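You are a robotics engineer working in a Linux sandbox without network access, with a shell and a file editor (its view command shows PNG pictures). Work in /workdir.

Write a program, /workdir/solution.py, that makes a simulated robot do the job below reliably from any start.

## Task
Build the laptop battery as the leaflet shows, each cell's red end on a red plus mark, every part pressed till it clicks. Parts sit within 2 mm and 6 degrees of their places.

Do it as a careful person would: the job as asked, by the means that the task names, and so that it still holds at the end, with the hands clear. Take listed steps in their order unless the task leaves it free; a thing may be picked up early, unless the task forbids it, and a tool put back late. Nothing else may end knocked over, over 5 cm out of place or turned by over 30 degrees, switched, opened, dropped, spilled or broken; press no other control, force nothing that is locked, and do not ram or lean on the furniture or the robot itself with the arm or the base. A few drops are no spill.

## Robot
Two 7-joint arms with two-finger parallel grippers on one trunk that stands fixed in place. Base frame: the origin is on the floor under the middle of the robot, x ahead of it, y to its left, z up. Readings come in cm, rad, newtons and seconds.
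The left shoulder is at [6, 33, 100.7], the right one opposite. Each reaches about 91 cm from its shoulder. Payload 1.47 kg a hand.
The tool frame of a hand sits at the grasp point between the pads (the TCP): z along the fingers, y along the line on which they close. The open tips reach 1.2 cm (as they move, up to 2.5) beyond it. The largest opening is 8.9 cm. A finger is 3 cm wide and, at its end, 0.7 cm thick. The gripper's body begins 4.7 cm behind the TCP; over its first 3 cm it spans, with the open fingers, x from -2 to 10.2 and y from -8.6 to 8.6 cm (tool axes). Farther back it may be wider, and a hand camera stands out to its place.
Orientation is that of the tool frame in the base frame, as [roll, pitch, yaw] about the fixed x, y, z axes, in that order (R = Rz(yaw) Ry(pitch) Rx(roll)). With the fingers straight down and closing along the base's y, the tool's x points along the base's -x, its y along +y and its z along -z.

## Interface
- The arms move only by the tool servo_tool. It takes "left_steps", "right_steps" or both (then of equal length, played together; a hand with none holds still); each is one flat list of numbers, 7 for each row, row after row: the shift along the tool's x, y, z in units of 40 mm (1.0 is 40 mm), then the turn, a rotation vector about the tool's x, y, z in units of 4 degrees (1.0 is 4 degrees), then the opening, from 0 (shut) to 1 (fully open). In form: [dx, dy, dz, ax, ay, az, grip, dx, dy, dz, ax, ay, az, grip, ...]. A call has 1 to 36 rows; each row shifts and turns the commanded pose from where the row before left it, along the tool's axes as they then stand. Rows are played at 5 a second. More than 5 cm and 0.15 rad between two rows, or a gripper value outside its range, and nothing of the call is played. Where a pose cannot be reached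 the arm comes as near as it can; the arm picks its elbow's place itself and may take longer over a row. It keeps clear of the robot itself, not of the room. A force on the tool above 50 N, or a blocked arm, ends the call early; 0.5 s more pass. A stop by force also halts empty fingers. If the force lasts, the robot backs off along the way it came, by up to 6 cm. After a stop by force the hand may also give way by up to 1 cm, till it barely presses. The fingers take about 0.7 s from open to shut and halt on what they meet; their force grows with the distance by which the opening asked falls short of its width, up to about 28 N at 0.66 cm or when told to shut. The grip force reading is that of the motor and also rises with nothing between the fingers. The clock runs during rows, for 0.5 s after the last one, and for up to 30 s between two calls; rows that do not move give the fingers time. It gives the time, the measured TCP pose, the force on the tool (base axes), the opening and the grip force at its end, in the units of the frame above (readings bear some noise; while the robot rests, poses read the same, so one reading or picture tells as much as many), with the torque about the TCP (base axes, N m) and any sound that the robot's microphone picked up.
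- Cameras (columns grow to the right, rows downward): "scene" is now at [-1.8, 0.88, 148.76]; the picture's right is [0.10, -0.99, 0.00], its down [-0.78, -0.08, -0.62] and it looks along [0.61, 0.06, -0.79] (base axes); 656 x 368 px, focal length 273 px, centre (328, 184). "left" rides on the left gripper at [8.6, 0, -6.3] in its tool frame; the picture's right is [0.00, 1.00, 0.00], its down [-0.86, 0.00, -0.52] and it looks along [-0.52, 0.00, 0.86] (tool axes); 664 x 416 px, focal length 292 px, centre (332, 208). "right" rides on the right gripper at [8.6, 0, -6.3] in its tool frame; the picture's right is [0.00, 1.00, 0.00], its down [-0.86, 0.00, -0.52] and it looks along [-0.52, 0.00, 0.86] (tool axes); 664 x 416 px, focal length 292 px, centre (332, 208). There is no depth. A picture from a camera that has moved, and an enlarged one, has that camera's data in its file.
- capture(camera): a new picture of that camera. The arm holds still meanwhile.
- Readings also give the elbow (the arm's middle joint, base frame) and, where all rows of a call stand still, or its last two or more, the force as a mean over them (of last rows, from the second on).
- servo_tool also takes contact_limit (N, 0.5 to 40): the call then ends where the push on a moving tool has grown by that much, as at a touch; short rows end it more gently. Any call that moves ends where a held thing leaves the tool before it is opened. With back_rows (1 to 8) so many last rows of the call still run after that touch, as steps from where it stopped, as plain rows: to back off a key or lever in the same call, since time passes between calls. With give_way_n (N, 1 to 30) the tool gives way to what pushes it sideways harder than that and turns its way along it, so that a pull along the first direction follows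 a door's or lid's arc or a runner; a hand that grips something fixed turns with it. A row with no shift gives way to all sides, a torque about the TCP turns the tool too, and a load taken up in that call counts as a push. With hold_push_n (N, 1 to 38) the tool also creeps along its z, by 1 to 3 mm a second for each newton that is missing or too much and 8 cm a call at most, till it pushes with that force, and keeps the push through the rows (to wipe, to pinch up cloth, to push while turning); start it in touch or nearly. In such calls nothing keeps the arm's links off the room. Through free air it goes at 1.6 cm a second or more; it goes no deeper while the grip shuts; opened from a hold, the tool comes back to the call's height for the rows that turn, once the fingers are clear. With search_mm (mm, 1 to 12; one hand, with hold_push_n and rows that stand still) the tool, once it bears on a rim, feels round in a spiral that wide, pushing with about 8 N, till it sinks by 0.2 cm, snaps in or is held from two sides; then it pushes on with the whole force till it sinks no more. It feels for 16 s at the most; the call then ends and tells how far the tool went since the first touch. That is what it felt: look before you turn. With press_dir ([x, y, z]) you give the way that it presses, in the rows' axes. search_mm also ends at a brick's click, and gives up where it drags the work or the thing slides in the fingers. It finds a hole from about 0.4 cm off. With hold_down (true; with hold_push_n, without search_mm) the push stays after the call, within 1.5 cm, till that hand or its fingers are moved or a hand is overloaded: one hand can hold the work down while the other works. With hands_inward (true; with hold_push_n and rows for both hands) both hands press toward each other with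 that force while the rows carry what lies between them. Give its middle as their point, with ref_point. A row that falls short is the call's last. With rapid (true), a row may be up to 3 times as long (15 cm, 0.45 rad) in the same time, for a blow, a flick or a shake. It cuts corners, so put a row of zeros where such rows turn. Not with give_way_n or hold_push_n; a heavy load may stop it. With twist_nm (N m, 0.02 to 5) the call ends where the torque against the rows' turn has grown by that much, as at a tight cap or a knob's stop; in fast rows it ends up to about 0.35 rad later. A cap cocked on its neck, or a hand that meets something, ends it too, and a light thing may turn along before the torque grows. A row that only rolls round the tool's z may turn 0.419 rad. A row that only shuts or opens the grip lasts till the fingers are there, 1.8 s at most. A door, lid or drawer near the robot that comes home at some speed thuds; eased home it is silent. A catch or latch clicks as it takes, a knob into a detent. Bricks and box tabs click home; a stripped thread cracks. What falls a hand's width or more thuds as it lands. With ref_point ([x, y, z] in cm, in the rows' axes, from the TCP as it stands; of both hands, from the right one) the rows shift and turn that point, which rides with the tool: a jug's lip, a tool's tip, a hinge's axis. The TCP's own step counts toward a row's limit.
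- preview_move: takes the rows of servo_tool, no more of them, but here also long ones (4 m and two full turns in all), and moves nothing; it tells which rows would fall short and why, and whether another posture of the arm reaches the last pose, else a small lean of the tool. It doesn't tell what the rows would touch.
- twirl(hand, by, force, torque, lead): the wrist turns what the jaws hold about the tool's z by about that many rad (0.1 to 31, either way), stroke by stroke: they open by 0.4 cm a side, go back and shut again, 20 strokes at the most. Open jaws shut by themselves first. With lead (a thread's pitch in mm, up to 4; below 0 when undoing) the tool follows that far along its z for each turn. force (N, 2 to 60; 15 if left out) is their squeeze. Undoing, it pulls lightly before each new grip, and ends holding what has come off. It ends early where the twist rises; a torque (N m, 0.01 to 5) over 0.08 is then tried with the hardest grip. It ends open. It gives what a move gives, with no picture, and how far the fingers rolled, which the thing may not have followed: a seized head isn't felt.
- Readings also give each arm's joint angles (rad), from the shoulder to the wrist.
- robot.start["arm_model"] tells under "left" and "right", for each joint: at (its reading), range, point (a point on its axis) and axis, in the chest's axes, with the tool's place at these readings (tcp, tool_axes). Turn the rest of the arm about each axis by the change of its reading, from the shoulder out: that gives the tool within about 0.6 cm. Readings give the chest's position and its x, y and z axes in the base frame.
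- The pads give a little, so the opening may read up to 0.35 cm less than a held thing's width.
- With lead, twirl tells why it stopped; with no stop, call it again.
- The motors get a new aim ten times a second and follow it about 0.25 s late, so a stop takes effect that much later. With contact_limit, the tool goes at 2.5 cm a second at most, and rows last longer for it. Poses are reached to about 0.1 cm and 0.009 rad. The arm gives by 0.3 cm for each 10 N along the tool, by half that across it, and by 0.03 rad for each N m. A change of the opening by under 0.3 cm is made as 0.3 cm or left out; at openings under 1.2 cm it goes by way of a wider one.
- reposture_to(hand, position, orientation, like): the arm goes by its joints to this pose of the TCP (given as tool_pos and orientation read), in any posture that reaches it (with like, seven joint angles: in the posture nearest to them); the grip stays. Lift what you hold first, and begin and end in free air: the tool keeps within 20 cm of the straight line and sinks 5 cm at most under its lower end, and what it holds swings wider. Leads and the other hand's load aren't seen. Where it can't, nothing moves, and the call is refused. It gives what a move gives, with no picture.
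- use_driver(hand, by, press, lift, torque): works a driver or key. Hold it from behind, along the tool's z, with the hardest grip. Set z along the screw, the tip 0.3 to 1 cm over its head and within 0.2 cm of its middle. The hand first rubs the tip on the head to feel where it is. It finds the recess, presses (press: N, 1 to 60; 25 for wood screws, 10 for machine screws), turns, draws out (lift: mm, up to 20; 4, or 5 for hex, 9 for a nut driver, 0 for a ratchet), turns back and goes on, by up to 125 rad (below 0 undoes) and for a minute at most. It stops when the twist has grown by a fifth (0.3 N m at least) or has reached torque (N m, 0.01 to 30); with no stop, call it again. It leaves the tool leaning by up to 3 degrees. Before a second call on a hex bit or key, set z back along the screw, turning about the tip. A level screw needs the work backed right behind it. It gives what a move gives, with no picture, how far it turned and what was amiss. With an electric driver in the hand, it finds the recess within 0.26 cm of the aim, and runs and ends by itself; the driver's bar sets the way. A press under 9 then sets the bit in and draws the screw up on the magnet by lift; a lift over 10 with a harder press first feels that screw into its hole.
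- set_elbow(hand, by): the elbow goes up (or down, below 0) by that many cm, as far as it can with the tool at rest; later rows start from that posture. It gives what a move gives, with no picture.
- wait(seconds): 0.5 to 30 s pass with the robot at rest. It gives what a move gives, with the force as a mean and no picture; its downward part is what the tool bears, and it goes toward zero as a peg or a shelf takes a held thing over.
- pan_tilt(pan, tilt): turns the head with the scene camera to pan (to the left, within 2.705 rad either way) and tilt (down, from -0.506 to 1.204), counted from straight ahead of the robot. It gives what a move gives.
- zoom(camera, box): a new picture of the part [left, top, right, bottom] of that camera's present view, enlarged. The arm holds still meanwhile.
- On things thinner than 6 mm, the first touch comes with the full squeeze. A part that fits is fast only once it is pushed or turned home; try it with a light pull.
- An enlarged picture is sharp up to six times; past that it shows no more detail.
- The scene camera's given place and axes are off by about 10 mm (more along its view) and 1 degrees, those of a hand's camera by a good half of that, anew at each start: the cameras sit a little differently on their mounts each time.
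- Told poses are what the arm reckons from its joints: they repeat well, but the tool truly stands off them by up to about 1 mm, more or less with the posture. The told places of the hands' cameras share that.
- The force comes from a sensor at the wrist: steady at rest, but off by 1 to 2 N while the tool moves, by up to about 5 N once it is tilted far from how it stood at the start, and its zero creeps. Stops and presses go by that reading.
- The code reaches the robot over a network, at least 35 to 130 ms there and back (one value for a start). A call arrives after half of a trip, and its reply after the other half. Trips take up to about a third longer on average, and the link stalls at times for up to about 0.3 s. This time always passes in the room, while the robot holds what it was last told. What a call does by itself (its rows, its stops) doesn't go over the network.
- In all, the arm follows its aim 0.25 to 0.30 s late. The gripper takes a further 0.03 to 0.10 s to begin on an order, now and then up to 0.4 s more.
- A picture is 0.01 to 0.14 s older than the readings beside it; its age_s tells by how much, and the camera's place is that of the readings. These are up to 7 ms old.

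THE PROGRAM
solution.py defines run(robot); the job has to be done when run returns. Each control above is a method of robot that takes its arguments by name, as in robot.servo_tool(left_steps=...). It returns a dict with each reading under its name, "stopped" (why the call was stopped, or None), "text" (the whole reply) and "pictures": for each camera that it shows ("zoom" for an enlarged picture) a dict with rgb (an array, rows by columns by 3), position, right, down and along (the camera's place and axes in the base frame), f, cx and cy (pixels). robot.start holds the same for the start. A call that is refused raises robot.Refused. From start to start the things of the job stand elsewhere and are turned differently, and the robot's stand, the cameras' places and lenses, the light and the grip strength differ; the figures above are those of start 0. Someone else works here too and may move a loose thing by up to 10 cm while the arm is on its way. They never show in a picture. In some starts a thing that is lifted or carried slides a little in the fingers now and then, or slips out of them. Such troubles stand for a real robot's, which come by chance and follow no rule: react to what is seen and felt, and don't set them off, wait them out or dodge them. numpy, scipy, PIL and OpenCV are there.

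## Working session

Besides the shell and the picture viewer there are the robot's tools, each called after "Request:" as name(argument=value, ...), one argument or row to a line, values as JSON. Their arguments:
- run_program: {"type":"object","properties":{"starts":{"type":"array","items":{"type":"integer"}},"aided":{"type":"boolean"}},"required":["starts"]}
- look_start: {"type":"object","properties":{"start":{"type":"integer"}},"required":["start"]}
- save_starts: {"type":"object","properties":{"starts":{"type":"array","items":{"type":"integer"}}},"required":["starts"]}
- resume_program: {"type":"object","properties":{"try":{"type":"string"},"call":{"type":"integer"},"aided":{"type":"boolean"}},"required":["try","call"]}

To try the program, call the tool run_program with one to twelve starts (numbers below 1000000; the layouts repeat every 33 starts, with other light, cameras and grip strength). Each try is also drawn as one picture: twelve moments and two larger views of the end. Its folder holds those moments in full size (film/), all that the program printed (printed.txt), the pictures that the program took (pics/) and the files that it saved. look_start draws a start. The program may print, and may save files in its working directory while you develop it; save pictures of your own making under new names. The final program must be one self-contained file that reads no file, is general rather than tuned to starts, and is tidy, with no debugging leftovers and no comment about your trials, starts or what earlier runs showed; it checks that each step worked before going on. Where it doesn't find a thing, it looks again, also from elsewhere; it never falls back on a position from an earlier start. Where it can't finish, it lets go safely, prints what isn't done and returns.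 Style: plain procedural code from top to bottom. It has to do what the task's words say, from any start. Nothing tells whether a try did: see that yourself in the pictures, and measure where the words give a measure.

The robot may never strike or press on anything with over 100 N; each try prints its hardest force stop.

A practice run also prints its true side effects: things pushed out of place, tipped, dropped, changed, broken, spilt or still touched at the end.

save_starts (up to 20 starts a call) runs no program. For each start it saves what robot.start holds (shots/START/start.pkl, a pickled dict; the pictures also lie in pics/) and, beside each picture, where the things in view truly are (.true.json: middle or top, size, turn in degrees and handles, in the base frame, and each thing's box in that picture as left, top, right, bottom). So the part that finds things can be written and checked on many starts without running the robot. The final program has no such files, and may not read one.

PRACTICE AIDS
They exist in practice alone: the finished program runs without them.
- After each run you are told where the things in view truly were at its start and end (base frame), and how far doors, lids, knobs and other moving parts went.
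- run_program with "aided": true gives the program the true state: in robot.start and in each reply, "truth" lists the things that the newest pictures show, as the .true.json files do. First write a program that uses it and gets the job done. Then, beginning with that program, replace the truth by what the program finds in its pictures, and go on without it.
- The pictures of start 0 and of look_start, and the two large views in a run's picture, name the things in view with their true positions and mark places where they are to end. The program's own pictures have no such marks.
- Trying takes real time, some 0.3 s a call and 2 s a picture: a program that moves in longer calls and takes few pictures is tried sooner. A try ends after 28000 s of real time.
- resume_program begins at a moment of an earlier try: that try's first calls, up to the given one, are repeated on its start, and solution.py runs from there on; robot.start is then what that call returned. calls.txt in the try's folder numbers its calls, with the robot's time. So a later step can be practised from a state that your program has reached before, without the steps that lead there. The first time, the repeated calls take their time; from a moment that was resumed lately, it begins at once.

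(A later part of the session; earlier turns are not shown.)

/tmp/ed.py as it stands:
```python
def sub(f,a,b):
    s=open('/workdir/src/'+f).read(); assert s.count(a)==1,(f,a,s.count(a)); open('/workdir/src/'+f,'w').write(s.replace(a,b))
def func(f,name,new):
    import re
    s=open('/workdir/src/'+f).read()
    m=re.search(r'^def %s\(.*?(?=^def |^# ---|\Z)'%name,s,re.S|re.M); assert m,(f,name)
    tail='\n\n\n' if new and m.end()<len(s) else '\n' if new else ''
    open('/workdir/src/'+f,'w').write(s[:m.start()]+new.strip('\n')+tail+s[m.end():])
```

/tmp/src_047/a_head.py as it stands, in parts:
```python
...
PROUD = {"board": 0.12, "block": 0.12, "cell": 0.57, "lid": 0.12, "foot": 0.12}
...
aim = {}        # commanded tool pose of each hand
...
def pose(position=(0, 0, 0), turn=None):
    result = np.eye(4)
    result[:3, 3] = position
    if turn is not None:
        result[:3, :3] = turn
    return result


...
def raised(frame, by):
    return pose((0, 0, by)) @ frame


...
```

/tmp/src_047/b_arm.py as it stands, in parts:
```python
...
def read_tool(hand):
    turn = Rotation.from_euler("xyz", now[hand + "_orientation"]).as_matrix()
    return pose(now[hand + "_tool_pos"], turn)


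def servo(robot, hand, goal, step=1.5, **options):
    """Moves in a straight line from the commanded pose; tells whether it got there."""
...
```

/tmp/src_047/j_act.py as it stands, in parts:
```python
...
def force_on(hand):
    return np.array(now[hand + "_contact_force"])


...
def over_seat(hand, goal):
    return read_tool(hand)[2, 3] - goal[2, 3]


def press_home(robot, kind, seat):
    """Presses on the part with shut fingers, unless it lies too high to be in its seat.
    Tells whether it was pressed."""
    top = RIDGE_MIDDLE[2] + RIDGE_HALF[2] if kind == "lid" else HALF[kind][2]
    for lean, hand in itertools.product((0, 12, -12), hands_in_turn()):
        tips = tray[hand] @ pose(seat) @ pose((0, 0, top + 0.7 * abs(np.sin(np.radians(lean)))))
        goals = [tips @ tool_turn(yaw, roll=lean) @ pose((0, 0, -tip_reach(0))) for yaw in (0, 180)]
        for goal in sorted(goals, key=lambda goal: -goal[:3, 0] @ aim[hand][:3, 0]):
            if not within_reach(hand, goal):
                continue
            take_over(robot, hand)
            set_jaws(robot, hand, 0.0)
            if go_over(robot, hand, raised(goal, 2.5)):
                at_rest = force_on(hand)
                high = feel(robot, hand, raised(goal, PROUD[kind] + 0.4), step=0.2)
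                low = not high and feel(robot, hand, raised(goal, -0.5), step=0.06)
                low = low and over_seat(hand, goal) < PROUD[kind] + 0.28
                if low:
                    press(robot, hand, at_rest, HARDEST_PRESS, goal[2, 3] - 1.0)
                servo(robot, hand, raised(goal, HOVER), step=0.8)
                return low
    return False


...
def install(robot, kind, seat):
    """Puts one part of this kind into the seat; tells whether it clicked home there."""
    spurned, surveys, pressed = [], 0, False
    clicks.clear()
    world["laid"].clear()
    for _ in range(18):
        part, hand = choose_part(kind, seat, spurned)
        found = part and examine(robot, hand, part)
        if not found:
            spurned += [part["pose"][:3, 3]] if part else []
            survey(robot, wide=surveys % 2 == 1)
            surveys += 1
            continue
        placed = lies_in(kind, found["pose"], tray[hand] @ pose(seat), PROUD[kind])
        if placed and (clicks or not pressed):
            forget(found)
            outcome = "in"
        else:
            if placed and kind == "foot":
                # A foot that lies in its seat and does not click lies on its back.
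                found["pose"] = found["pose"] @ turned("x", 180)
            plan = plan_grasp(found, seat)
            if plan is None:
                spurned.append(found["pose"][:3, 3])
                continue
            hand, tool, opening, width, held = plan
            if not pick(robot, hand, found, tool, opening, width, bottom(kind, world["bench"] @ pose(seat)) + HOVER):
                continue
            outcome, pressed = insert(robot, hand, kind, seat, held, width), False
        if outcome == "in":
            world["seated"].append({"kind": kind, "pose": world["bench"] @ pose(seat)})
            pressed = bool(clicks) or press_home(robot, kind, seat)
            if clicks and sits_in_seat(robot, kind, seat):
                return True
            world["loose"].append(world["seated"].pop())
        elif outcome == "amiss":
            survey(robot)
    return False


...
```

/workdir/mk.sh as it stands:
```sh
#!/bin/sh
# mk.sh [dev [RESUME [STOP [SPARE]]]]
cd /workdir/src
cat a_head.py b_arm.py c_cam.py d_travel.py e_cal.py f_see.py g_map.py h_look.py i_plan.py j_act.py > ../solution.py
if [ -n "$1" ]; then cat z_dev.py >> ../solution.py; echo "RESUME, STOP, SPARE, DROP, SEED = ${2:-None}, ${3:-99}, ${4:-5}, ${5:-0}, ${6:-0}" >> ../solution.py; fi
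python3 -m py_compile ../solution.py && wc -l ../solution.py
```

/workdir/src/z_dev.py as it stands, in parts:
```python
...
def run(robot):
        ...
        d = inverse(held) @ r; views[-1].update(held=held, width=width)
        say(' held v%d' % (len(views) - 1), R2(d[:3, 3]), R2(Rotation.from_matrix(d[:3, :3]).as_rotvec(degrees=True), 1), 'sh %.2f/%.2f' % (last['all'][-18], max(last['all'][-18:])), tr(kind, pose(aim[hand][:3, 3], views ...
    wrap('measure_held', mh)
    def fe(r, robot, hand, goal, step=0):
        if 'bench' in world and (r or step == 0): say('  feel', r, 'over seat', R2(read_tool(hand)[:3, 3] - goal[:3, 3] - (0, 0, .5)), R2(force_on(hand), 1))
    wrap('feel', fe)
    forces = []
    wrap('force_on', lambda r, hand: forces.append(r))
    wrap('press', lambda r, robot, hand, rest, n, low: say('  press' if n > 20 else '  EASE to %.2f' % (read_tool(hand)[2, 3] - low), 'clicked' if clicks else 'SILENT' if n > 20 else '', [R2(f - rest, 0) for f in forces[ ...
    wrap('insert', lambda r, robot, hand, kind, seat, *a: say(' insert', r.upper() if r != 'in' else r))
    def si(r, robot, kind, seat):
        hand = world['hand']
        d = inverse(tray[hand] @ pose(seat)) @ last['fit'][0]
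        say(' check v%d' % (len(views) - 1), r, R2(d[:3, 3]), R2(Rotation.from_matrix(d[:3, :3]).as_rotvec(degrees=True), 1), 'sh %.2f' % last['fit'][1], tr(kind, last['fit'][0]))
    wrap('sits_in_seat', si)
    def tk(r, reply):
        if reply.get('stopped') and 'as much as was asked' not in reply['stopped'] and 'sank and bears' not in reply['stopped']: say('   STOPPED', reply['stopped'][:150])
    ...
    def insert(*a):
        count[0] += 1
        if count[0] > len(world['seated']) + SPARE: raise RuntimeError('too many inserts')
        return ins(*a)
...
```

```bash
cd /workdir && grep -n "" runs/048_start104/say.txt | sed -n '/step 5/,$p' | cut -c1-190 | head -70; echo; grep -n "" runs/048_start112/say.txt | sed -n '/step 8/,$p' | cut -c1-190 | head -40
```

```text
73:[ 649] == step 5 cell call 461
74:[ 664] examine left cell [62.5, 12.1, 75.7] v65 ERR [0.07, 0.07, -0.0] yaw -0 tilt 10/0 sh 0.87
75:[ 664]  plan left w6.5 gap0.6 lean0 roll0 tip[-0.0, -0.0, -0.36]
76:[ 681]  pick ok sh 0.77 shift [0.05, -0.03, 0.0] open 6.47 None
77:[ 695]   feel True over seat [0.06, 0.02, 0.74] [0.0, 0.2, 0.6]
78:[ 698]  insert SET DOWN
79:[ 708] examine right cell [52.2, -2.9, 75.7] v69 ERR [-0.16, 0.03, 0.04] yaw -0 tilt 9/0 sh 0.80
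80:[ 708]  plan right w1.8 gap0.6 lean0 roll0 tip[-0.0, 0.0, -0.32]
81:[ 722]  pick ok sh 0.87 shift [0.04, -0.04, -0.0] open 1.82 None
82:[ 733]    repost glide True before 0.30 after 0.01
83:[ 742]    TESTDROP 0.96 True [-6.7, -2.4, 4.0]
84:[ 742]  insert AMISS
85:[ 765] SURVEY False ce fo li ce ce fo 
86:[ 775] examine left cell [64.3, 4.0, 76.8] v77 ERR [0.08, 0.07, 0.07] yaw -0 tilt 3/3 sh 0.72
87:[ 775]  plan left w1.8 gap0.6 lean3 roll0 tip[0.0, -0.0, -0.32]
88:[ 790]  pick ok sh 0.74 shift [0.0, -0.07, 0.0] open 1.85 None
89:[ 792]  held v78 [0.01, 0.07, -0.05] [0.0, -0.4, -0.0] sh 0.66/0.68 ERR [0.12, -0.0, -0.05] yaw 0 tilt 1/0 off [0.03, 0.04, -0.03]
90:[ 796]   feel True over seat [0.0, -0.01, 1.6] [0.2, -0.1, -0.4]
91:[ 805]   EASE to 0.23  [[-2.0, 1.0, 8.0], [-2.0, 0.0, 9.0], [-3.0, 0.0, 10.0]]
92:[ 809]   feel True over seat [0.02, 0.03, 1.13] [0.7, -1.2, 0.6]
93:[ 814]   EASE to -0.06  [[-1.0, -1.0, 6.0], [-1.0, -1.0, 5.0], [-2.0, -1.0, 3.0]]
94:[ 817]  insert in
95:[ 824]   feel True over seat [0.04, 0.08, 0.56] [-0.1, 0.0, 1.3]
96:[ 829]   press clicked [[-0.0, 1.0, 5.0], [-0.0, 1.0, 6.0], [-0.0, 0.0, 6.0]]
97:[ 841]  check v80 True [-0.04, 0.02, 0.45] [0.0, 0.7, -0.0] sh 0.69 ERR [0.07, 0.04, 0.05] yaw -0 tilt 6/1
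98:[ 841] == step 6 cell call 598
99:[ 856] examine right cell [73.9, -20.7, 75.6] v84 ERR [-0.1, 0.14, -0.08] yaw 0 tilt 9/0 sh 0.84
100:[ 856]  plan right w1.8 gap0.6 lean0 roll0 tip[0.0, -0.0, -0.32]
101:[ 874]  pick ok sh 0.85 shift [-0.01, -0.07, 0.01] open 1.82 None
102:[ 882]    repost glide True before 0.26 after 0.01
103:[ 892]    repost glide True before 0.30 after 0.00
104:[ 898]    TESTDROP 0.9 True [1.6, -0.9, 4.0]
105:[ 898]  insert AMISS
106:[ 919] SURVEY False fo li ce ce fo 
107:[ 934] examine right cell [65.2, -4.1, 77.3] v92 ERR [-0.1, 0.02, 0.08] yaw 0 tilt 13/12 sh 0.74
108:[ 934]  plan right w1.8 gap0.6 lean12 roll0 tip[-0.0, -0.0, -0.32]
109:[ 949]  pick ok sh 0.75 shift [-0.02, -0.09, 0.0] open 1.85 None
110:[ 953]  held v93 [0.06, -0.03, -0.06] [-0.0, 0.1, -0.2] sh 0.57/0.59 ERR [-0.07, -0.02, 0.02] yaw -0 tilt 5/0 off [-0.04, 0.0, -0.04]
111:[ 958]   feel True over seat [0.09, -0.02, 1.18] [0.3, 0.8, -0.3]
112:[ 964]   EASE to -0.05  [[-1.0, -1.0, 7.0], [-3.0, -1.0, 7.0], [-2.0, -0.0, 7.0]]
113:[ 967]  insert in
114:[ 974]   feel True over seat [0.02, 0.01, 0.55] [-0.2, 0.7, 0.4]
115:[ 978]   press clicked [[-1.0, -1.0, 5.0], [-0.0, -1.0, 6.0], [-0.0, 0.0, 6.0]]
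116:[1022]  check v101 False [-0.01, 0.02, 0.64] [-0.0, 2.2, -0.1] sh 0.62 ERR [0.08, 0.02, -0.06] yaw -0 tilt 9/2
117:[1038] examine right cell [64.3, -2.9, 76.8] v105 ERR [-0.07, -0.02, 0.06] yaw -0 tilt 9/2 sh 0.59
118:[1085]  check v112 False [-0.03, 0.03, 0.67] [-0.0, 2.5, -0.2] sh 0.63 ERR [0.09, 0.03, -0.03] yaw -0 tilt 9/3
119:[1100] examine right cell [64.4, -2.9, 76.8] v116 ERR [-0.05, -0.04, 0.06] yaw -0 tilt 9/2 sh 0.59
120:[1148]  check v123 False [-0.02, 0.02, 0.63] [-0.0, 2.4, -0.2] sh 0.61 ERR [0.08, 0.02, -0.07] yaw -0 tilt 9/2
121:[1162] examine right cell [64.3, -2.9, 76.8] v127 ERR [-0.06, -0.02, 0.08] yaw -0 tilt 9/2 sh 0.60
122:[1209]  check v134 False [-0.02, 0.03, 0.68] [-0.0, 2.5, -0.2] sh 0.64 ERR [0.08, 0.02, -0.02] yaw -0 tilt 9/3
123:[1223] examine right cell [64.3, -2.9, 76.8] v138 ERR [-0.05, -0.02, 0.06] yaw -0 tilt 9/2 sh 0.58
124:[1268]  check v145 False [-0.02, 0.02, 0.61] [0.0, 2.1, -0.1] sh 0.62 ERR [0.08, 0.02, -0.09] yaw -0 tilt 9/2
125:[1282] examine right cell [64.3, -2.9, 76.7] v149 ERR [-0.08, 0.0, 0.01] yaw -0 tilt 9/2 sh 0.60
126:[1327]  check v156 False [0.0, 0.05, 0.68] [0.0, 2.4, -0.5] sh 0.64 ERR [0.11, 0.0, -0.02] yaw -1 tilt 9/2
127:[1342] examine right cell [64.3, -2.9, 76.8] v160 ERR [-0.06, -0.01, 0.06] yaw -0 tilt 9/2 sh 0.60
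128:[1388]  check v167 False [-0.01, 0.02, 0.62] [0.0, 2.0, -0.1] sh 0.62 ERR [0.07, 0.02, -0.08] yaw -0 tilt 9/2
129:[1404] examine right cell [64.3, -2.9, 76.8] v171 ERR [-0.07, -0.02, 0.06] yaw -0 tilt 9/2 sh 0.59
130:[1449]  check v178 False [-0.01, 0.02, 0.65] [0.0, 2.2, -0.1] sh 0.63 ERR [0.07, 0.02, -0.05] yaw -0 tilt 9/2
131:[1464] examine right cell [64.3, -2.9, 76.7] v182 ERR [-0.07, -0.01, 0.04] yaw -0 tilt 9/2 sh 0.62
132:[1509]  check v189 False [-0.03, 0.03, 0.7] [-0.0, 2.5, -0.2] sh 0.65 ERR [0.08, 0.03, 0.0] yaw -0 tilt 9/2
133:[1523] examine right cell [64.3, -2.9, 76.8] v193 ERR [-0.06, 0.0, 0.06] yaw -0 tilt 9/2 sh 0.62
134:[1568]  check v200 False [-0.03, 0.04, 0.65] [-0.0, 2.5, -0.1] sh 0.63 ERR [0.09, 0.03, -0.05] yaw -0 tilt 9/3
135:[1582] examine right cell [64.3, -2.9, 76.7] v204 ERR [-0.06, -0.02, -0.0] yaw -0 tilt 9/2 sh 0.59
136:[1628]  check v211 False [-0.03, 0.03, 0.67] [-0.0, 2.4, -0.1] sh 0.64 ERR [0.08, 0.04, -0.03] yaw -0 tilt 9/2
137:[1642] examine right cell [64.3, -2.9, 76.7] v215 ERR [-0.06, 0.01, 0.04] yaw -0 tilt 9/2 sh 0.63
138:[1688]  check v222 False [-0.02, 0.03, 0.62] [0.0, 2.4, -0.2] sh 0.63 ERR [0.09, 0.02, -0.08] yaw -0 tilt 9/2
139:[1702] examine right cell [64.3, -2.9, 76.7] v226 ERR [-0.07, 0.02, 0.04] yaw -0 tilt 9/2 sh 0.63
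140:[1747]  check v233 False [-0.02, 0.05, 0.67] [0.0, 2.5, -0.6] sh 0.65 ERR [0.1, 0.02, -0.03] yaw -1 tilt 9/2
141:[1761] examine right cell [64.3, -2.9, 76.7] v237 ERR [-0.06, -0.02, 0.05] yaw -0 tilt 9/2 sh 0.60
142:[1805]  check v244 False [-0.01, 0.04, 0.64] [0.0, 2.3, -0.1] sh 0.64 ERR [0.09, 0.01, -0.06] yaw -0 tilt 9/2

120:[1052] == step 8 lid call 701
121:[1069] examine left lid [76.5, 6.9, 75.3] v107 ERR [-0.17, -0.08, -0.14] yaw 0 tilt 0/1 sh 0.85
122:[1069]  plan left w2.0 gap0.6 lean8 roll-4 tip[-1.8, -0.0, 1.07]
123:[1086]    STOPPED stopped in row 8 (left hand): the held thing left the tool; the commanded pose is now the measured one
124:[1086]  pick ok sh 0.86 shift [0.08, -0.0, 0.01] open 0.0 stopped in row 8 (left hand): the held thing left the tool; the commanded pose is now the measured one
125:[1087]    STOPPED stopped in row 1 (left hand): the held thing left the tool; the commanded pose is now the measured one
126:[1087]  insert AMISS
127:[1110] SURVEY False li fo fo 
128:[1127] examine left lid [76.9, 7.8, 75.3] v115 ERR [-0.15, -0.08, -0.13] yaw 0 tilt 0/1 sh 0.85
129:[1127]  plan left w2.0 gap0.6 lean8 roll-4 tip[-1.8, 0.0, 1.07]
130:[1143]  pick ok sh 0.81 shift [0.08, 0.0, 0.01] open 2.04 None
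131:[1149]    TESTDROP 0.45 True [-1.7, 6.9, 6.3]
132:[1149]  insert AMISS
133:[1176] SURVEY False li fo fo 
134:[1193] examine left lid [73.4, 7.0, 75.8] v123 ERR [-0.13, -0.09, -0.1] yaw 0 tilt 6/6 sh 0.72
135:[1193]  plan left w2.0 gap0.6 lean29 roll6 tip[-3.94, -0.0, 1.55]
136:[1210]  pick ok sh 0.68 shift [0.09, -0.05, 0.0] open 2.01 None
137:[1215]  held v124 [-0.12, -0.01, -0.13] [-0.2, 0.1, 0.1] sh 0.99/0.99 ERR [-0.09, -0.15, -0.13] yaw 0 tilt 0/0 off [-0.01, -0.06, 0.0]
138:[1221]   feel True over seat [0.03, 0.03, 0.24] [-1.5, 0.4, 1.1]
139:[1223]  insert in
140:[1230]   feel True over seat [0.02, -0.01, 0.42] [-0.3, 0.4, 0.0]
141:[1246] examine left lid [66.3, 6.9, 77.0] v128 ERR [-0.16, -0.14, -0.07] yaw -0 tilt 2/2 sh 0.81
142:[1260]   feel True over seat [0.03, 0.01, 0.41] [-0.3, 0.3, 0.1]
143:[1273] examine left lid [66.3, 7.0, 77.0] v131 ERR [-0.15, -0.13, -0.09] yaw -0 tilt 2/2 sh 0.79
144:[1287]   feel True over seat [0.05, -0.01, 0.4] [-0.4, 0.3, 0.1]
145:[1300] examine left lid [66.3, 7.0, 77.0] v134 ERR [-0.15, -0.14, -0.1] yaw -0 tilt 2/2 sh 0.80
146:[1314]   feel True over seat [0.02, 0.0, 0.43] [-0.2, 0.3, 0.1]
147:[1328] examine left lid [66.3, 7.0, 76.9] v137 ERR [-0.14, -0.13, -0.12] yaw -0 tilt 2/2 sh 0.79
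148:[1341]   feel True over seat [0.01, 0.01, 0.43] [-0.1, 0.3, 0.3]
149:[1355] examine left lid [66.3, 6.9, 77.0] v140 ERR [-0.14, -0.14, -0.08] yaw -0 tilt 2/2 sh 0.81
150:[1369]   feel True over seat [0.02, 0.02, 0.43] [-0.3, 0.3, 0.4]
151:[1384] examine left lid [66.3, 7.0, 77.0] v143 ERR [-0.11, -0.12, -0.08] yaw -0 tilt 2/2 sh 0.81
152:[1398]   feel True over seat [0.05, -0.02, 0.42] [-0.3, 0.3, 0.6]
153:[1413] examine left lid [66.3, 6.9, 77.0] v146 ERR [-0.13, -0.15, -0.1] yaw -0 tilt 2/2 sh 0.81
154:[1427]   feel True over seat [0.02, 0.01, 0.41] [-0.3, 0.2, 0.6]
155:[1441] examine left lid [66.3, 6.9, 77.0] v149 ERR [-0.11, -0.14, -0.06] yaw -0 tilt 2/2 sh 0.82
156:[1456]   feel True over seat [0.0, -0.01, 0.43] [-0.6, 0.4, 0.7]
157:[1470] examine left lid [66.3, 7.0, 77.0] v152 ERR [-0.11, -0.12, -0.08] yaw -0 tilt 2/2 sh 0.81
158:[1484]   feel True over seat [0.04, -0.03, 0.42] [-0.5, 0.2, 0.6]
159:[1499] examine left lid [66.3, 7.0, 77.0] v155 ERR [-0.13, -0.12, -0.07] yaw -0 tilt 2/2 sh 0.81
```

```bash
cd /workdir && grep -E "check|== step|EASE|TESTDROP" runs/048_start112/say.txt | cut -c1-150 | head -50; grep -nE " (12[0-3][0-9])\.[0-9]+ " runs/048_start112/calls.txt | cut -c1-120 | sed -n '1,200p' | awk 'NR%3==0' | tail -20; echo; awk '$2>975 && $2<1030' runs/048_start104/calls.txt | cut -c1-100 | head -40
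```

```text
[ 112] == step 0 board call 75
[ 151]    TESTDROP 0.8 True [0.1, -1.9, 3.7]
[ 253]  check v20 True [0.02, 0.01, -0.01] [1.7, 0.4, 0.2] sh 0.70 ERR [-0.15, -0.09, -0.11] yaw 0 tilt 0/2
[ 253] == step 1 block call 167
[ 295]    TESTDROP 0.1 True [14.0, -14.8, 5.8]
[ 414]  check v37 True [0.01, 0.02, 0.11] [-1.4, 0.2, -0.6] sh 0.94 ERR [0.08, 0.02, 0.06] yaw 0 tilt 0/1
[ 414] == step 2 cell call 275
[ 461]    TESTDROP 0.45 True [-8.8, -7.6, 4.7]
[ 550]  check v52 True [0.02, 0.01, 0.0] [0.0, -0.6, -0.8] sh 0.67 ERR [-0.16, -0.18, -0.05] yaw -1 tilt 10/1
[ 550] == step 3 cell call 365
[ 593]    TESTDROP 0.9 True [-0.8, 1.3, 4.0]
[ 687]  check v67 True [-0.02, -0.02, 0.05] [-0.0, 0.0, -0.4] sh 0.67 ERR [-0.19, -0.14, 0.0] yaw -0 tilt 57/0
[ 687] == step 4 cell call 456
[ 724]    TESTDROP 0.9 False [9.0, 2.2, 4.1]
[ 812]  check v82 True [-0.04, 0.06, 0.06] [-0.0, -0.3, -0.1] sh 0.63 ERR [-0.1, -0.13, 0.01] yaw -0 tilt 2/0
[ 812] == step 5 cell call 541
[ 888]  check v89 True [-0.01, -0.06, 0.12] [0.0, 0.3, -0.3] sh 0.66 ERR [-0.23, -0.16, -0.04] yaw -0 tilt 98/0
[ 888] == step 6 cell call 590
[ 977]  check v96 True [-0.03, -0.01, 0.17] [0.0, 0.2, -0.1] sh 0.69 ERR [0.07, -0.03, 0.16] yaw -0 tilt 20/0
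[ 977] == step 7 cell call 649
[1052]  check v103 True [-0.02, -0.04, 0.18] [0.0, 0.2, -0.2] sh 0.72 ERR [0.02, -0.04, 0.17] yaw -0 tilt 5/0
[1052] == step 8 lid call 701
[1149]    TESTDROP 0.45 True [-1.7, 6.9, 6.3]
787:787 1202.7 s zoom
790:790 1208.3 s servo_tool
793:793 1213.2 s servo_tool
796:796 1215.0 s zoom
799:799 1220.7 s servo_tool
802:802 1224.2 s servo_tool
805:805 1230.3 s servo_tool
808:808 1236.4 s reposture_to

689 975.6 s servo_tool
690 976.4 s servo_tool
691 977.2 s servo_tool
692 977.9 s servo_tool
693 979.3 s servo_tool
694 980.7 s servo_tool
695 982.5 s reposture_to
696 983.2 s servo_tool
697 983.3 s zoom
698 988.4 s reposture_to
699 989.1 s servo_tool
700 989.2 s zoom
701 995.4 s reposture_to
702 996.2 s servo_tool
703 996.2 s zoom
704 1000.7 s reposture_to
705 1001.5 s servo_tool
706 1001.5 s zoom
707 1004.1 s reposture_to
708 1004.9 s servo_tool
709 1007.2 s reposture_to
710 1008.0 s servo_tool
711 1008.0 s zoom
712 1013.1 s reposture_to
713 1013.9 s servo_tool
714 1013.9 s zoom
715 1016.5 s reposture_to
716 1017.3 s servo_tool
717 1017.3 s zoom
718 1021.8 s reposture_to
719 1022.5 s servo_tool
720 1022.5 s zoom
721 1026.0 s reposture_to
722 1026.8 s servo_tool
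723 1029.2 s reposture_to
```

```bash
cd /workdir && for f in runs/0{39,45,48}_start*/say.txt; do awk '/== step 8/{p=1} /== step 9/{p=0} p && /feel True/' $f | head -3 | awk '{printf "%s ", $0}' | sed -E 's/\[ *[0-9]+\]   feel True over seat//g' | cut -c1-170; echo " $(dirname $f | cut -d/ -f2)"; done
```

```text
 039_start66
 [0.04, 0.0, 0.63] [-0.2, -0.3, -0.3]  [0.07, 0.03, 0.14] [-0.5, -0.2, 1.0] 
 039_start67
 [0.06, 0.02, 0.34] [0.7, 0.2, 0.9]  [0.06, -0.01, 0.11] [0.0, 0.2, 0.9] 
 039_start68
 039_start69
 [0.05, -0.02, 0.31] [0.0, -1.0, 0.2]  [0.07, -0.01, 0.14] [0.0, -0.7, 0.5] 
 039_start70
 [0.05, -0.01, 0.67] [-0.3, 2.4, 0.9]  [0.03, 0.02, 0.62] [-0.3, 2.4, 0.4]  [0.08, -0.0, 0.1] [-0.1, 2.4, 1.2] 
 039_start71
 [0.05, -0.03, 0.27] [0.0, 0.2, -0.2]  [0.02, 0.02, 0.11] [0.0, 0.2, 0.3] 
 039_start72
 [0.07, -0.0, 0.15] [1.0, 1.2, 0.0]  [0.03, 0.03, 0.14] [0.4, 0.7, 0.7] 
 039_start73
 [-0.01, 0.02, 0.36] [0.5, 0.2, 0.8]  [0.04, 0.05, 0.12] [0.5, -0.4, 0.2] 
 039_start74
 039_start75
 [0.08, 0.02, 0.58] [-0.4, 0.1, 0.2] 
 039_start76
 [-0.02, -0.02, 0.64] [-0.4, -1.1, 0.3]  [-0.02, -0.02, 0.42] [-0.5, -1.0, 1.0]  [0.07, 0.0, 0.23] [0.4, -0.7, 0.4] 
 039_start77
 [0.08, 0.03, 0.75] [0.0, -0.7, -0.1]  [0.03, 0.06, 0.66] [-0.9, -0.3, -0.4]  [0.11, 0.04, 0.34] [0.0, -0.8, 0.9] 
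 045_start100
 [0.04, 0.0, 0.41] [-0.2, -0.5, 1.1] 
 045_start101
 [0.08, -0.05, 0.26] [0.2, 0.4, 0.4]  [0.08, 0.02, 0.08] [0.2, 0.6, 0.8] 
 045_start102
 [0.04, -0.01, 0.15] [0.2, 0.9, -0.3]  [0.05, -0.02, 0.09] [-0.1, 0.5, 0.2] 
 045_start78
 [0.02, 0.03, 0.76] [0.4, -0.3, 0.4]  [0.03, -0.0, 0.72] [0.2, -0.7, 0.1]  [0.09, 0.05, 0.67] [0.3, -0.5, -0.4] 
 045_start79
 [0.04, -0.02, 0.66] [0.1, 0.6, 1.3]  [0.03, 0.01, 0.15] [0.8, 0.5, 0.6] 
 045_start80
 [0.01, -0.08, 0.23] [1.7, -2.3, -1.0]  [0.02, 0.03, 0.11] [0.4, -1.3, 0.0] 
 045_start81
 045_start82
 [0.04, -0.02, 0.22] [0.9, -0.2, 1.6]  [0.03, 0.04, 0.11] [0.4, -0.4, 1.6] 
 045_start83
 045_start84
 [-0.0, 0.01, 0.15] [0.4, 1.1, 0.1] 
 045_start85
 [0.01, -0.0, 0.79] [-0.1, 0.3, 0.4]  [0.01, 0.05, 0.51] [-0.1, 1.4, 0.3]  [-0.02, 0.02, 0.12] [-0.1, 0.6, 0.8] 
 045_start99
 [0.05, 0.02, 0.7] [-0.4, 0.3, -0.3]  [0.11, -0.02, 0.13] [-0.3, 0.5, 1.0] 
 048_start103
 048_start104
 048_start105
 [0.05, -0.01, 0.27] [-0.8, -0.3, 0.5]  [-0.01, 0.01, 0.13] [-0.2, -0.5, 0.2] 
 048_start106
 048_start107
 [0.06, -0.02, 0.31] [-0.4, 0.2, -0.7]  [0.03, -0.03, 0.11] [-1.1, 0.3, -0.2] 
 048_start108
 [0.02, 0.02, 0.59] [0.8, 0.3, 1.3]  [-0.05, 0.07, 0.59] [0.3, -0.1, 0.3]  [0.05, 0.06, 0.55] [0.5, 0.0, 0.7] 
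 048_start109
 048_start110
 [0.07, 0.01, 0.22] [-0.1, -0.2, 1.3]  [0.04, 0.02, 0.13] [0.3, -0.2, 1.0] 
 048_start111
 [0.03, 0.03, 0.24] [-1.5, 0.4, 1.1]  [0.02, -0.01, 0.42] [-0.3, 0.4, 0.0]  [0.03, 0.01, 0.41] [-0.3, 0.3, 0.1] 
 048_start112
 [0.04, -0.02, 0.25] [0.6, -0.6, -0.8]  [0.02, -0.01, 0.11] [0.5, -0.2, -0.2] 
 048_start113
 [-0.0, 0.0, 0.23] [0.0, -0.3, 0.2]  [-0.01, 0.04, 0.15] [-0.7, -0.5, 0.1] 
 048_start114
```

```bash
cd /workdir && sed -n '/step 0/,/step 2/p' runs/048_start112/say.txt | cut -c1-170; for f in runs/0{16,17,21,39,45,48}_start*/say.txt; do echo -n "$(dirname $f | cut -d/ -f2) "; grep -E "check v[0-9]+ True" $f | sed -E 's/.*True \[[^,]*, [^,]*, ([^]]*)\].*/\1/' | tr '\n' ' '; echo; done; grep -l SILENT runs/*/say.txt | wc -l;  grep -h SILENT runs/*/say.txt | cut -c1-120 | tail -12
```

```text
[ 112] == step 0 board call 75
[ 128] examine left board [56.9, 8.9, 75.8] v8 ERR [-0.14, -0.06, -0.13] yaw 0 tilt 0/1 sh 0.65
[ 128]  plan left w1.6 gap0.6 lean1 roll1 tip[1.4, -0.0, -0.1]
[ 145]  pick ok sh 0.77 shift [0.02, -0.05, 0.0] open 1.59 None
[ 151]    TESTDROP 0.8 True [0.1, -1.9, 3.7]
[ 151]  insert AMISS
[ 175] SURVEY False ce ce li ce ce bo ce ce bl fo fo 
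[ 195] examine left board [64.6, 8.3, 76.6] v17 ERR [-0.11, -0.12, -0.2] yaw 0 tilt 0/4 sh 0.66
[ 195]  plan left w1.6 gap0.6 lean4 roll-4 tip[1.4, 0.0, -0.25]
[ 213]  pick ok sh 0.66 shift [0.04, 0.09, 0.0] open 1.65 None
[ 214]  held v18 [0.04, -0.1, 0.04] [-0.1, 0.2, 0.5] sh 0.87/0.87 ERR [-0.08, -0.11, -0.17] yaw 1 tilt 5/0 off [-0.09, -0.14, -0.02]
[ 220]   feel True over seat [0.06, -0.02, 0.16] [-0.2, 0.1, 1.3]
[ 223]  insert in
[ 230]   feel True over seat [0.01, 0.0, 0.11] [-0.2, 0.0, 1.1]
[ 239]   press clicked [[-4.0, 2.0, 14.0], [-5.0, 1.0, 16.0], [-3.0, 1.0, 15.0]]
[ 253]  check v20 True [0.02, 0.01, -0.01] [1.7, 0.4, 0.2] sh 0.70 ERR [-0.15, -0.09, -0.11] yaw 0 tilt 0/2
[ 253] == step 1 block call 167
[ 270] examine right block [47.6, -6.7, 75.5] v25 ERR [0.04, 0.05, 0.0] yaw -0 tilt 29/29 sh 0.98
[ 270]  plan right w1.6 gap0.6 lean29 roll13 tip[0.0, -0.0, 0.35]
[ 289]  pick ok sh 0.99 shift [0.01, 0.05, 0.0] open 1.59 None
[ 295]    TESTDROP 0.1 True [14.0, -14.8, 5.8]
[ 295]  insert AMISS
[ 316] SURVEY False ce ce ce fo li ce ce ce bl fo 
[ 332] examine right block [52.0, -8.0, 75.6] v34 ERR [0.1, 0.0, 0.02] yaw -0 tilt 0/0 sh 0.98
[ 332]  plan right w1.6 gap0.6 lean0 roll0 tip[-0.0, 0.0, 0.35]
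[ 351]  pick ok sh 1.00 shift [0.0, 0.02, 0.0] open 1.59 None
[ 359]    repost glide True before 0.25 after 0.01
[ 370]    repost glide True before 0.31 after 0.01
[ 373]  held v35 [-0.07, 0.02, 0.01] [-0.0, 0.1, -0.2] sh 0.98/0.98 ERR [0.08, 0.01, 0.05] yaw -0 tilt 2/0 off [0.05, 0.08, -0.02]
[ 379]   feel True over seat [0.05, 0.03, 0.21] [0.1, -0.3, 1.5]
[ 384]  insert in
[ 392]   feel True over seat [0.01, 0.06, 0.14] [0.8, -0.2, 1.4]
[ 402]   press clicked [[-2.0, -1.0, 15.0], [-3.0, -2.0, 16.0], [-2.0, -1.0, 16.0]]
[ 414]  check v37 True [0.01, 0.02, 0.11] [-1.4, 0.2, -0.6] sh 0.94 ERR [0.08, 0.02, 0.06] yaw 0 tilt 0/1
[ 414] == step 2 cell call 275
016_start* 
017_start* 
021_start* 
039_start66 
039_start67 0.03 -0.01 0.15 0.16 0.11 0.15 0.11 0.17 0.04 0.02 -0.05 
039_start68 0.04 0.05 0.15 0.22 0.13 0.17 0.16 0.16 0.06 0.02 -0.05 
039_start69 0.04 -0.0 0.2 0.13 0.16 0.3 
039_start70 0.06 0.06 0.12 0.24 0.15 0.2 0.28 0.18 0.16 0.03 -0.04 
039_start71 -0.07 0.07 0.19 0.19 0.08 0.06 0.24 0.22 0.12 0.11 0.05 
039_start72 0.04 0.06 0.09 0.12 0.07 0.22 0.16 0.2 0.13 -0.01 0.03 
039_start73 0.05 0.11 0.1 0.2 0.25 0.23 0.29 0.28 0.11 -0.02 0.03 
039_start74 0.08 0.08 0.28 0.2 0.21 0.22 0.23 0.16 0.12 0.0 -0.03 
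039_start75 -0.05 0.03 0.16 0.2 0.13 
039_start76 0.01 0.02 0.15 0.22 0.09 0.18 0.25 0.18 0.24 0.1 0.04 
039_start77 -0.03 0.1 0.17 0.18 0.23 0.28 0.1 0.14 0.05 0.07 -0.02 
045_start100 0.06 0.03 0.03 0.11 0.09 0.12 0.09 0.12 -0.03 -0.07 0.01 
045_start101 -0.04 0.03 0.2 0.22 0.15 0.18 0.07 0.31 0.25 0.24 0.21 
045_start102 0.01 0.05 0.16 0.14 0.12 0.15 0.18 0.15 0.05 -0.09 -0.04 
045_start78 -0.01 0.12 0.07 0.02 0.01 0.2 0.1 0.23 0.02 -0.08 0.03 
045_start79 -0.07 0.06 0.09 0.11 0.2 0.14 0.15 0.25 0.06 -0.12 -0.01 
045_start80 0.04 0.01 0.19 0.11 0.15 0.17 0.23 0.12 0.08 0.0 -0.06 
045_start81 0.06 0.01 0.13 0.15 0.2 0.25 0.2 0.17 0.02 -0.02 -0.03 
045_start82 0.08 
045_start83 -0.09 -0.01 0.03 0.13 0.09 0.13 0.12 0.12 -0.02 -0.08 -0.11 
045_start84 
045_start85 0.02 0.04 0.1 0.14 0.12 0.13 0.21 0.13 0.07 -0.02 
045_start99 -0.02 0.03 0.08 0.12 0.12 0.05 0.14 0.15 0.06 -0.01 -0.06 
048_start103 -0.03 0.04 0.21 0.08 0.18 0.17 0.24 0.1 0.0 -0.02 -0.0 
048_start104 0.01 0.04 0.09 0.12 0.1 0.45 
048_start105 -0.01 -0.05 0.16 0.22 0.18 0.13 0.12 
048_start106 -0.07 -0.01 0.14 0.07 0.22 0.14 0.15 0.12 0.08 0.03 -0.04 
048_start107 0.06 0.02 0.18 0.21 0.17 0.18 0.23 
048_start108 0.04 0.08 0.13 0.25 0.06 0.2 0.19 0.23 0.07 0.01 -0.01 
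048_start109 -0.02 0.02 0.04 0.15 0.07 0.09 0.11 0.12 0.15 0.09 0.07 
048_start110 0.01 0.1 0.1 0.12 0.11 0.2 0.16 
048_start111 0.05 0.09 0.15 0.11 0.18 0.1 0.22 0.11 0.09 -0.01 0.01 
048_start112 -0.01 0.11 0.0 0.05 0.06 0.12 0.17 0.18 
048_start113 0.06 0.1 0.19 0.19 0.12 0.17 0.18 0.21 0.11 -0.02 0.01 
048_start114 0.04 0.1 0.25 0.2 0.18 0.09 0.21 0.16 0.12 -0.06 -0.04 
3
[ 646]   press SILENT [[-2.0, -3.0, 34.0], [-3.0, -3.0, 36.0], [-2.0, -2.0, 36.0]]
[1582]   press SILENT [[-4.0, -2.0, 33.0], [-4.0, -3.0, 35.0], [-5.0, -3.0, 37.0]]
[1335]   press SILENT [[-3.0, -1.0, 34.0], [-4.0, -2.0, 36.0], [-5.0, -2.0, 37.0]]grep: runs/016_start*/say.txt: No such file or directory
grep: runs/017_start*/say.txt: No such file or directory
grep: runs/021_start*/say.txt: No such file or directory
```

```bash
cd /tmp && cp -r /workdir/src /tmp/src_048 && cat > e49.py <<'EOF'
from ed import *
func('j_act.py','press','''
def press(robot, hand, at_rest, newtons, lowest, heard=0):
    """Pushes down from a touch, yielding sideways, until a further click, that force or that height."""
    for _ in range(30):
        push = force_on(hand) - at_rest
        if len(clicks) > heard or push[2] > newtons or read_tool(hand)[2, 3] < lowest:
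            return
        servo(robot, hand, pose((*np.clip(0.012 * push[:2], -0.06, 0.06), -0.12)) @ aim[hand])
''')
sub('j_act.py','''def press_home(robot, kind, seat):
    """Presses on the part with shut fingers, unless it lies too high to be in its seat.
    Tells whether it was pressed."""
''','''def highest_rest(kind):
    """How high over its seat the part in work may lie; once it has clicked, the tray may have risen with it."""
    return PROUD[kind] + 0.6 * bool(clicks)


def press_home(robot, kind, seat):
    """Presses on the part with shut fingers, unless it lies too high to be in its seat.
    Tells whether it was pressed."""
    heard, proud = len(clicks), highest_rest(kind)
''')
sub('j_act.py','''raised(goal, PROUD[kind] + 0.4), step=0.2)''','''raised(goal, proud + 0.4), step=0.2)''')
sub('j_act.py','''low = low and over_seat(hand, goal) < PROUD[kind] + 0.28''','''low = low and over_seat(hand, goal) < proud + 0.28''')
sub('j_act.py','''HARDEST_PRESS, goal[2, 3] - 1.0)''','''HARDEST_PRESS, goal[2, 3] - 1.0, heard)''')
sub('j_act.py','''    spurned, surveys, pressed = [], 0, False
''','''    spurned, surveys, tried, pressed = [], 0, False, False
''')
sub('j_act.py','''pose(seat), PROUD[kind])
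        if placed and (clicks or not pressed):''','''pose(seat), highest_rest(kind))
        if placed and (clicks or not tried):''')
sub('j_act.py','''            if placed and kind == "foot":''','''            if placed and pressed and kind == "foot":''')
sub('j_act.py','''            outcome, pressed = insert(''','''            outcome, tried = insert(''')
sub('j_act.py','''            pressed = bool(clicks) or press_home(robot, kind, seat)
''','''            if tried or not clicks:
                pressed = press_home(robot, kind, seat)
            tried = True
''')
sub('z_dev.py','''lambda r, robot, hand, rest, n, low: say''','''lambda r, robot, hand, rest, n, low, heard=0: say''')
EOF
python3 e49.py && cd /workdir && sed -n '/^def install/,/^def stand_clear/p' src/j_act.py; sed -n '800,808p' runs/048_start112/calls.txt | cut -c1-100; grep -n "step 6" runs/048_start104/say.txt
```

```text
def install(robot, kind, seat):
    """Puts one part of this kind into the seat; tells whether it clicked home there."""
    spurned, surveys, tried, pressed = [], 0, False, False
    clicks.clear()
    world["laid"].clear()
    for _ in range(18):
        part, hand = choose_part(kind, seat, spurned)
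        found = part and examine(robot, hand, part)
        if not found:
            spurned += [part["pose"][:3, 3]] if part else []
            survey(robot, wide=surveys % 2 == 1)
            surveys += 1
            continue
        placed = lies_in(kind, found["pose"], tray[hand] @ pose(seat), highest_rest(kind))
        if placed and (clicks or not tried):
            forget(found)
            outcome = "in"
        else:
            if placed and pressed and kind == "foot":
                # A foot that lies in its seat and does not click lies on its back.
                found["pose"] = found["pose"] @ turned("x", 180)
            plan = plan_grasp(found, seat)
            if plan is None:
                spurned.append(found["pose"][:3, 3])
                continue
            hand, tool, opening, width, held = plan
            if not pick(robot, hand, found, tool, opening, width, bottom(kind, world["bench"] @ pose(seat)) + HOVER):
                continue
            outcome, tried = insert(robot, hand, kind, seat, held, width), False
        if outcome == "in":
            world["seated"].append({"kind": kind, "pose": world["bench"] @ pose(seat)})
            if tried or not clicks:
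                pressed = press_home(robot, kind, seat)
            tried = True
            if clicks and sits_in_seat(robot, kind, seat):
                return True
            world["loose"].append(world["seated"].pop())
        elif outcome == "amiss":
            survey(robot)
    return False


def stand_clear(robot):
800 1221.7 s servo_tool
801 1223.1 s servo_tool
802 1224.2 s servo_tool
803 1225.8 s reposture_to
804 1228.4 s servo_tool
805 1230.3 s servo_tool
806 1231.8 s servo_tool
807 1233.2 s servo_tool
808 1236.4 s reposture_to
98:[ 841] == step 6 cell call 598
```

```bash
cd /workdir && awk '$2>962 && $2<972' runs/048_start104/calls.txt | cut -c1-100
```

```text
678 962.1 s servo_tool
679 962.9 s servo_tool
680 963.7 s servo_tool
681 964.4 s servo_tool
682 965.4 s servo_tool
683 966.8 s servo_tool
684 968.0 s servo_tool
685 968.7 s servo_tool
686 970.9 s servo_tool
```

```bash
cd /workdir && ./mk.sh dev "[('048_start112',8,807),('048_start104',6,683)]" 3 8
```

```text
1706 ../solution.py
```

Request:
resume_program(
  try="048_start104",
  call=683,
  aided=true,
)

```text
start 104: the program ran to its end; ended at 1357 s after 276 calls; force stops 0; side effects: none; picture: runs/049_start104/film.png
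truly, at the start (base frame, cm): control board middle [57.0, -1.0, 75.9], turned -90.0 degrees; yellow contact block middle [46.3, -18.7, 74.8], turned -96.0 degrees; battery cell middle [53.5, 18.6, 75.7], turned 109.0 degrees; battery cell middle [54.4, -29.2, 75.7], turned -161.0 degrees; battery cell middle [51.3, 3.5, 75.7], turned -38.0 degrees; battery cell middle [50.9, -12.0, 75.7], turned -82.0 degrees; battery cell middle [75.9, 28.9, 75.7], turned -101.0 degrees; battery cell middle [73.9, -20.9, 75.7], turned 138.0 degrees; battery lid middle [76.7, -3.0, 75.9], turned -90.0 degrees; grey battery foot middle [58.0, 28.9, 75.3], turned -164.0 degrees; grey battery foot middle [70.6, -32.7, 75.3], turned -131.0 degrees; battery work board middle [64.5, -3.0, 74.7], turned -90.0 degrees; battery shell middle [66.5, -3.0, 75.6], turned -90.0 degrees
truly, at the end (base frame, cm): yellow contact block middle [66.6, -13.5, 75.9], turned -90.0 degrees; battery cell middle [64.5, 3.9, 76.1], turned -89.0 degrees; battery cell middle [68.7, 3.9, 76.0], turned -90.0 degrees; battery cell middle [64.5, -9.9, 76.0], turned -90.0 degrees; battery lid middle [66.6, -3.0, 77.1], turned -90.0 degrees; grey battery foot middle [58.0, 28.9, 75.3], turned -164.0 degrees; grey battery foot middle [70.6, -32.7, 75.3], turned -131.0 degrees
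resume ('048_start104', 6, 683) 966.8 966.8
Not done: foot, foot
```

```bash
cd /workdir && cut -c1-170 runs/049_start104/say.txt
```

```text
[ 967] == step 6 cell call 683
[ 973] examine right cell [73.9, -20.7, 75.6] v1 FAILED sh 0.40
[ 994] SURVEY False fo li ce ce fo 
[1009] examine right cell [64.4, -2.9, 76.9] v8 ERR [-0.14, 0.09, 0.09] yaw -0 tilt 2/2 sh 0.61
[1021]   feel True over seat [0.03, 0.01, 0.55] [-0.2, 0.7, 0.3]
[1025]   press clicked [[0.0, -0.0, 4.0], [-0.0, -0.0, 5.0], [-0.0, -0.0, 6.0]]
[1071]  check v15 False [-0.06, -0.12, 0.49] [-0.0, 1.0, 0.1] sh 0.64 ERR [0.03, 0.07, -0.0] yaw 0 tilt 3/1
[1086] examine right cell [64.2, -2.8, 76.6] v19 ERR [-0.11, 0.06, 0.07] yaw -0 tilt 3/0 sh 0.67
[1100]   feel True over seat [0.02, 0.01, 0.42] [-0.2, 0.6, 0.6]
[1122]   press clicked [[-4.0, -2.0, 34.0], [-3.0, -2.0, 35.0], [-4.0, -2.0, 36.0]]
[1134]  check v20 True [-0.03, 0.05, 0.0] [-0.0, -0.2, 0.1] sh 0.67 ERR [-0.08, -0.04, -0.01] yaw 0 tilt 5/0
[1134] == step 7 cell call 801
[1149] examine left cell [76.1, 29.0, 75.6] v24 ERR [0.1, 0.06, -0.13] yaw 0 tilt 9/1 sh 0.81
[1149]  plan left w1.8 gap0.6 lean1 roll0 tip[-0.0, -0.0, -0.32]
[1166]  pick ok sh 0.83 shift [0.03, 0.02, 0.01] open 1.82 None
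[1176]    repost glide True before 0.27 after 0.00
[1185]    repost glide True before 0.26 after 0.01
[1191]   feel True over seat [0.03, -0.01, 0.64] [0.4, -0.1, 0.5]
[1194]  insert SET DOWN
[1206] examine right cell [52.2, -2.8, 75.7] v28 ERR [-0.2, 0.1, 0.02] yaw -0 tilt 9/0 sh 0.81
[1206]  plan right w1.8 gap0.6 lean0 roll0 tip[0.0, -0.0, -0.32]
[1220]  pick ok sh 0.87 shift [0.04, -0.05, -0.0] open 1.82 None
[1229]    repost glide True before 0.30 after 0.01
[1237]    repost glide True before 0.29 after 0.02
[1238]  held v29 [0.06, -0.08, 0.05] [-0.0, 0.4, -0.1] sh 0.68/0.69 ERR [-0.12, -0.02, 0.04] yaw -0 tilt 9/1 off [-0.09, -0.04, 0.04]
[1244]   feel True over seat [0.06, -0.02, 0.69] [0.4, 1.5, -0.3]
[1246]  insert in
[1253]   feel True over seat [0.05, 0.08, 0.56] [-0.2, 1.1, 0.9]
[1259]   press clicked [[0.0, -1.0, 6.0], [0.0, 0.0, 5.0], [0.0, 1.0, 5.0]]
[1271]  check v31 True [-0.06, 0.04, 0.06] [-0.0, 0.1, -0.1] sh 0.67 ERR [-0.09, -0.0, 0.05] yaw -0 tilt 13/0
[1271] == step 8 lid call 891
[1285] examine right lid [76.6, -2.9, 75.5] v35 ERR [-0.12, 0.06, 0.03] yaw -0 tilt 0/1 sh 0.89
[1285]  plan right w2.0 gap0.6 lean28 roll1 tip[3.94, -0.0, 1.55]
[1299]  pick ok sh 0.97 shift [-0.0, 0.02, -0.0] open 2.01 None
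[1304]  held v36 [0.04, -0.03, -0.08] [-1.5, -0.2, -0.2] sh 0.99/0.99 ERR [-0.15, -0.0, 0.05] yaw -0 tilt 1/1 off [-0.03, 0.09, 0.0]
[1309]   feel True over seat [0.03, 0.03, 0.68] [0.1, 1.3, -1.0]
[1317]   EASE to 0.01  [[-1.0, -1.0, 8.0], [-1.0, 0.0, 9.0], [-3.0, -1.0, 11.0]]
[1320]  insert in
[1328]   feel True over seat [0.04, 0.04, 0.14] [-0.2, 1.4, 0.5]
[1340]   press clicked [[-3.0, -2.0, 20.0], [-4.0, -1.0, 22.0], [-2.0, -1.0, 21.0]]
[1353]  check v38 True [-0.01, 0.11, 0.04] [1.1, 0.0, -0.0] sh 0.84 ERR [-0.13, 0.04, -0.03] yaw -0 tilt 0/1
[1357] real 644 s, cpu 40 {'reposture_to': [50.0, 181.0], 'servo_tool': [187.0, 389.0], 'capture': [10.0, 10.0], 'zoom': [29.0, 27.0]}
```

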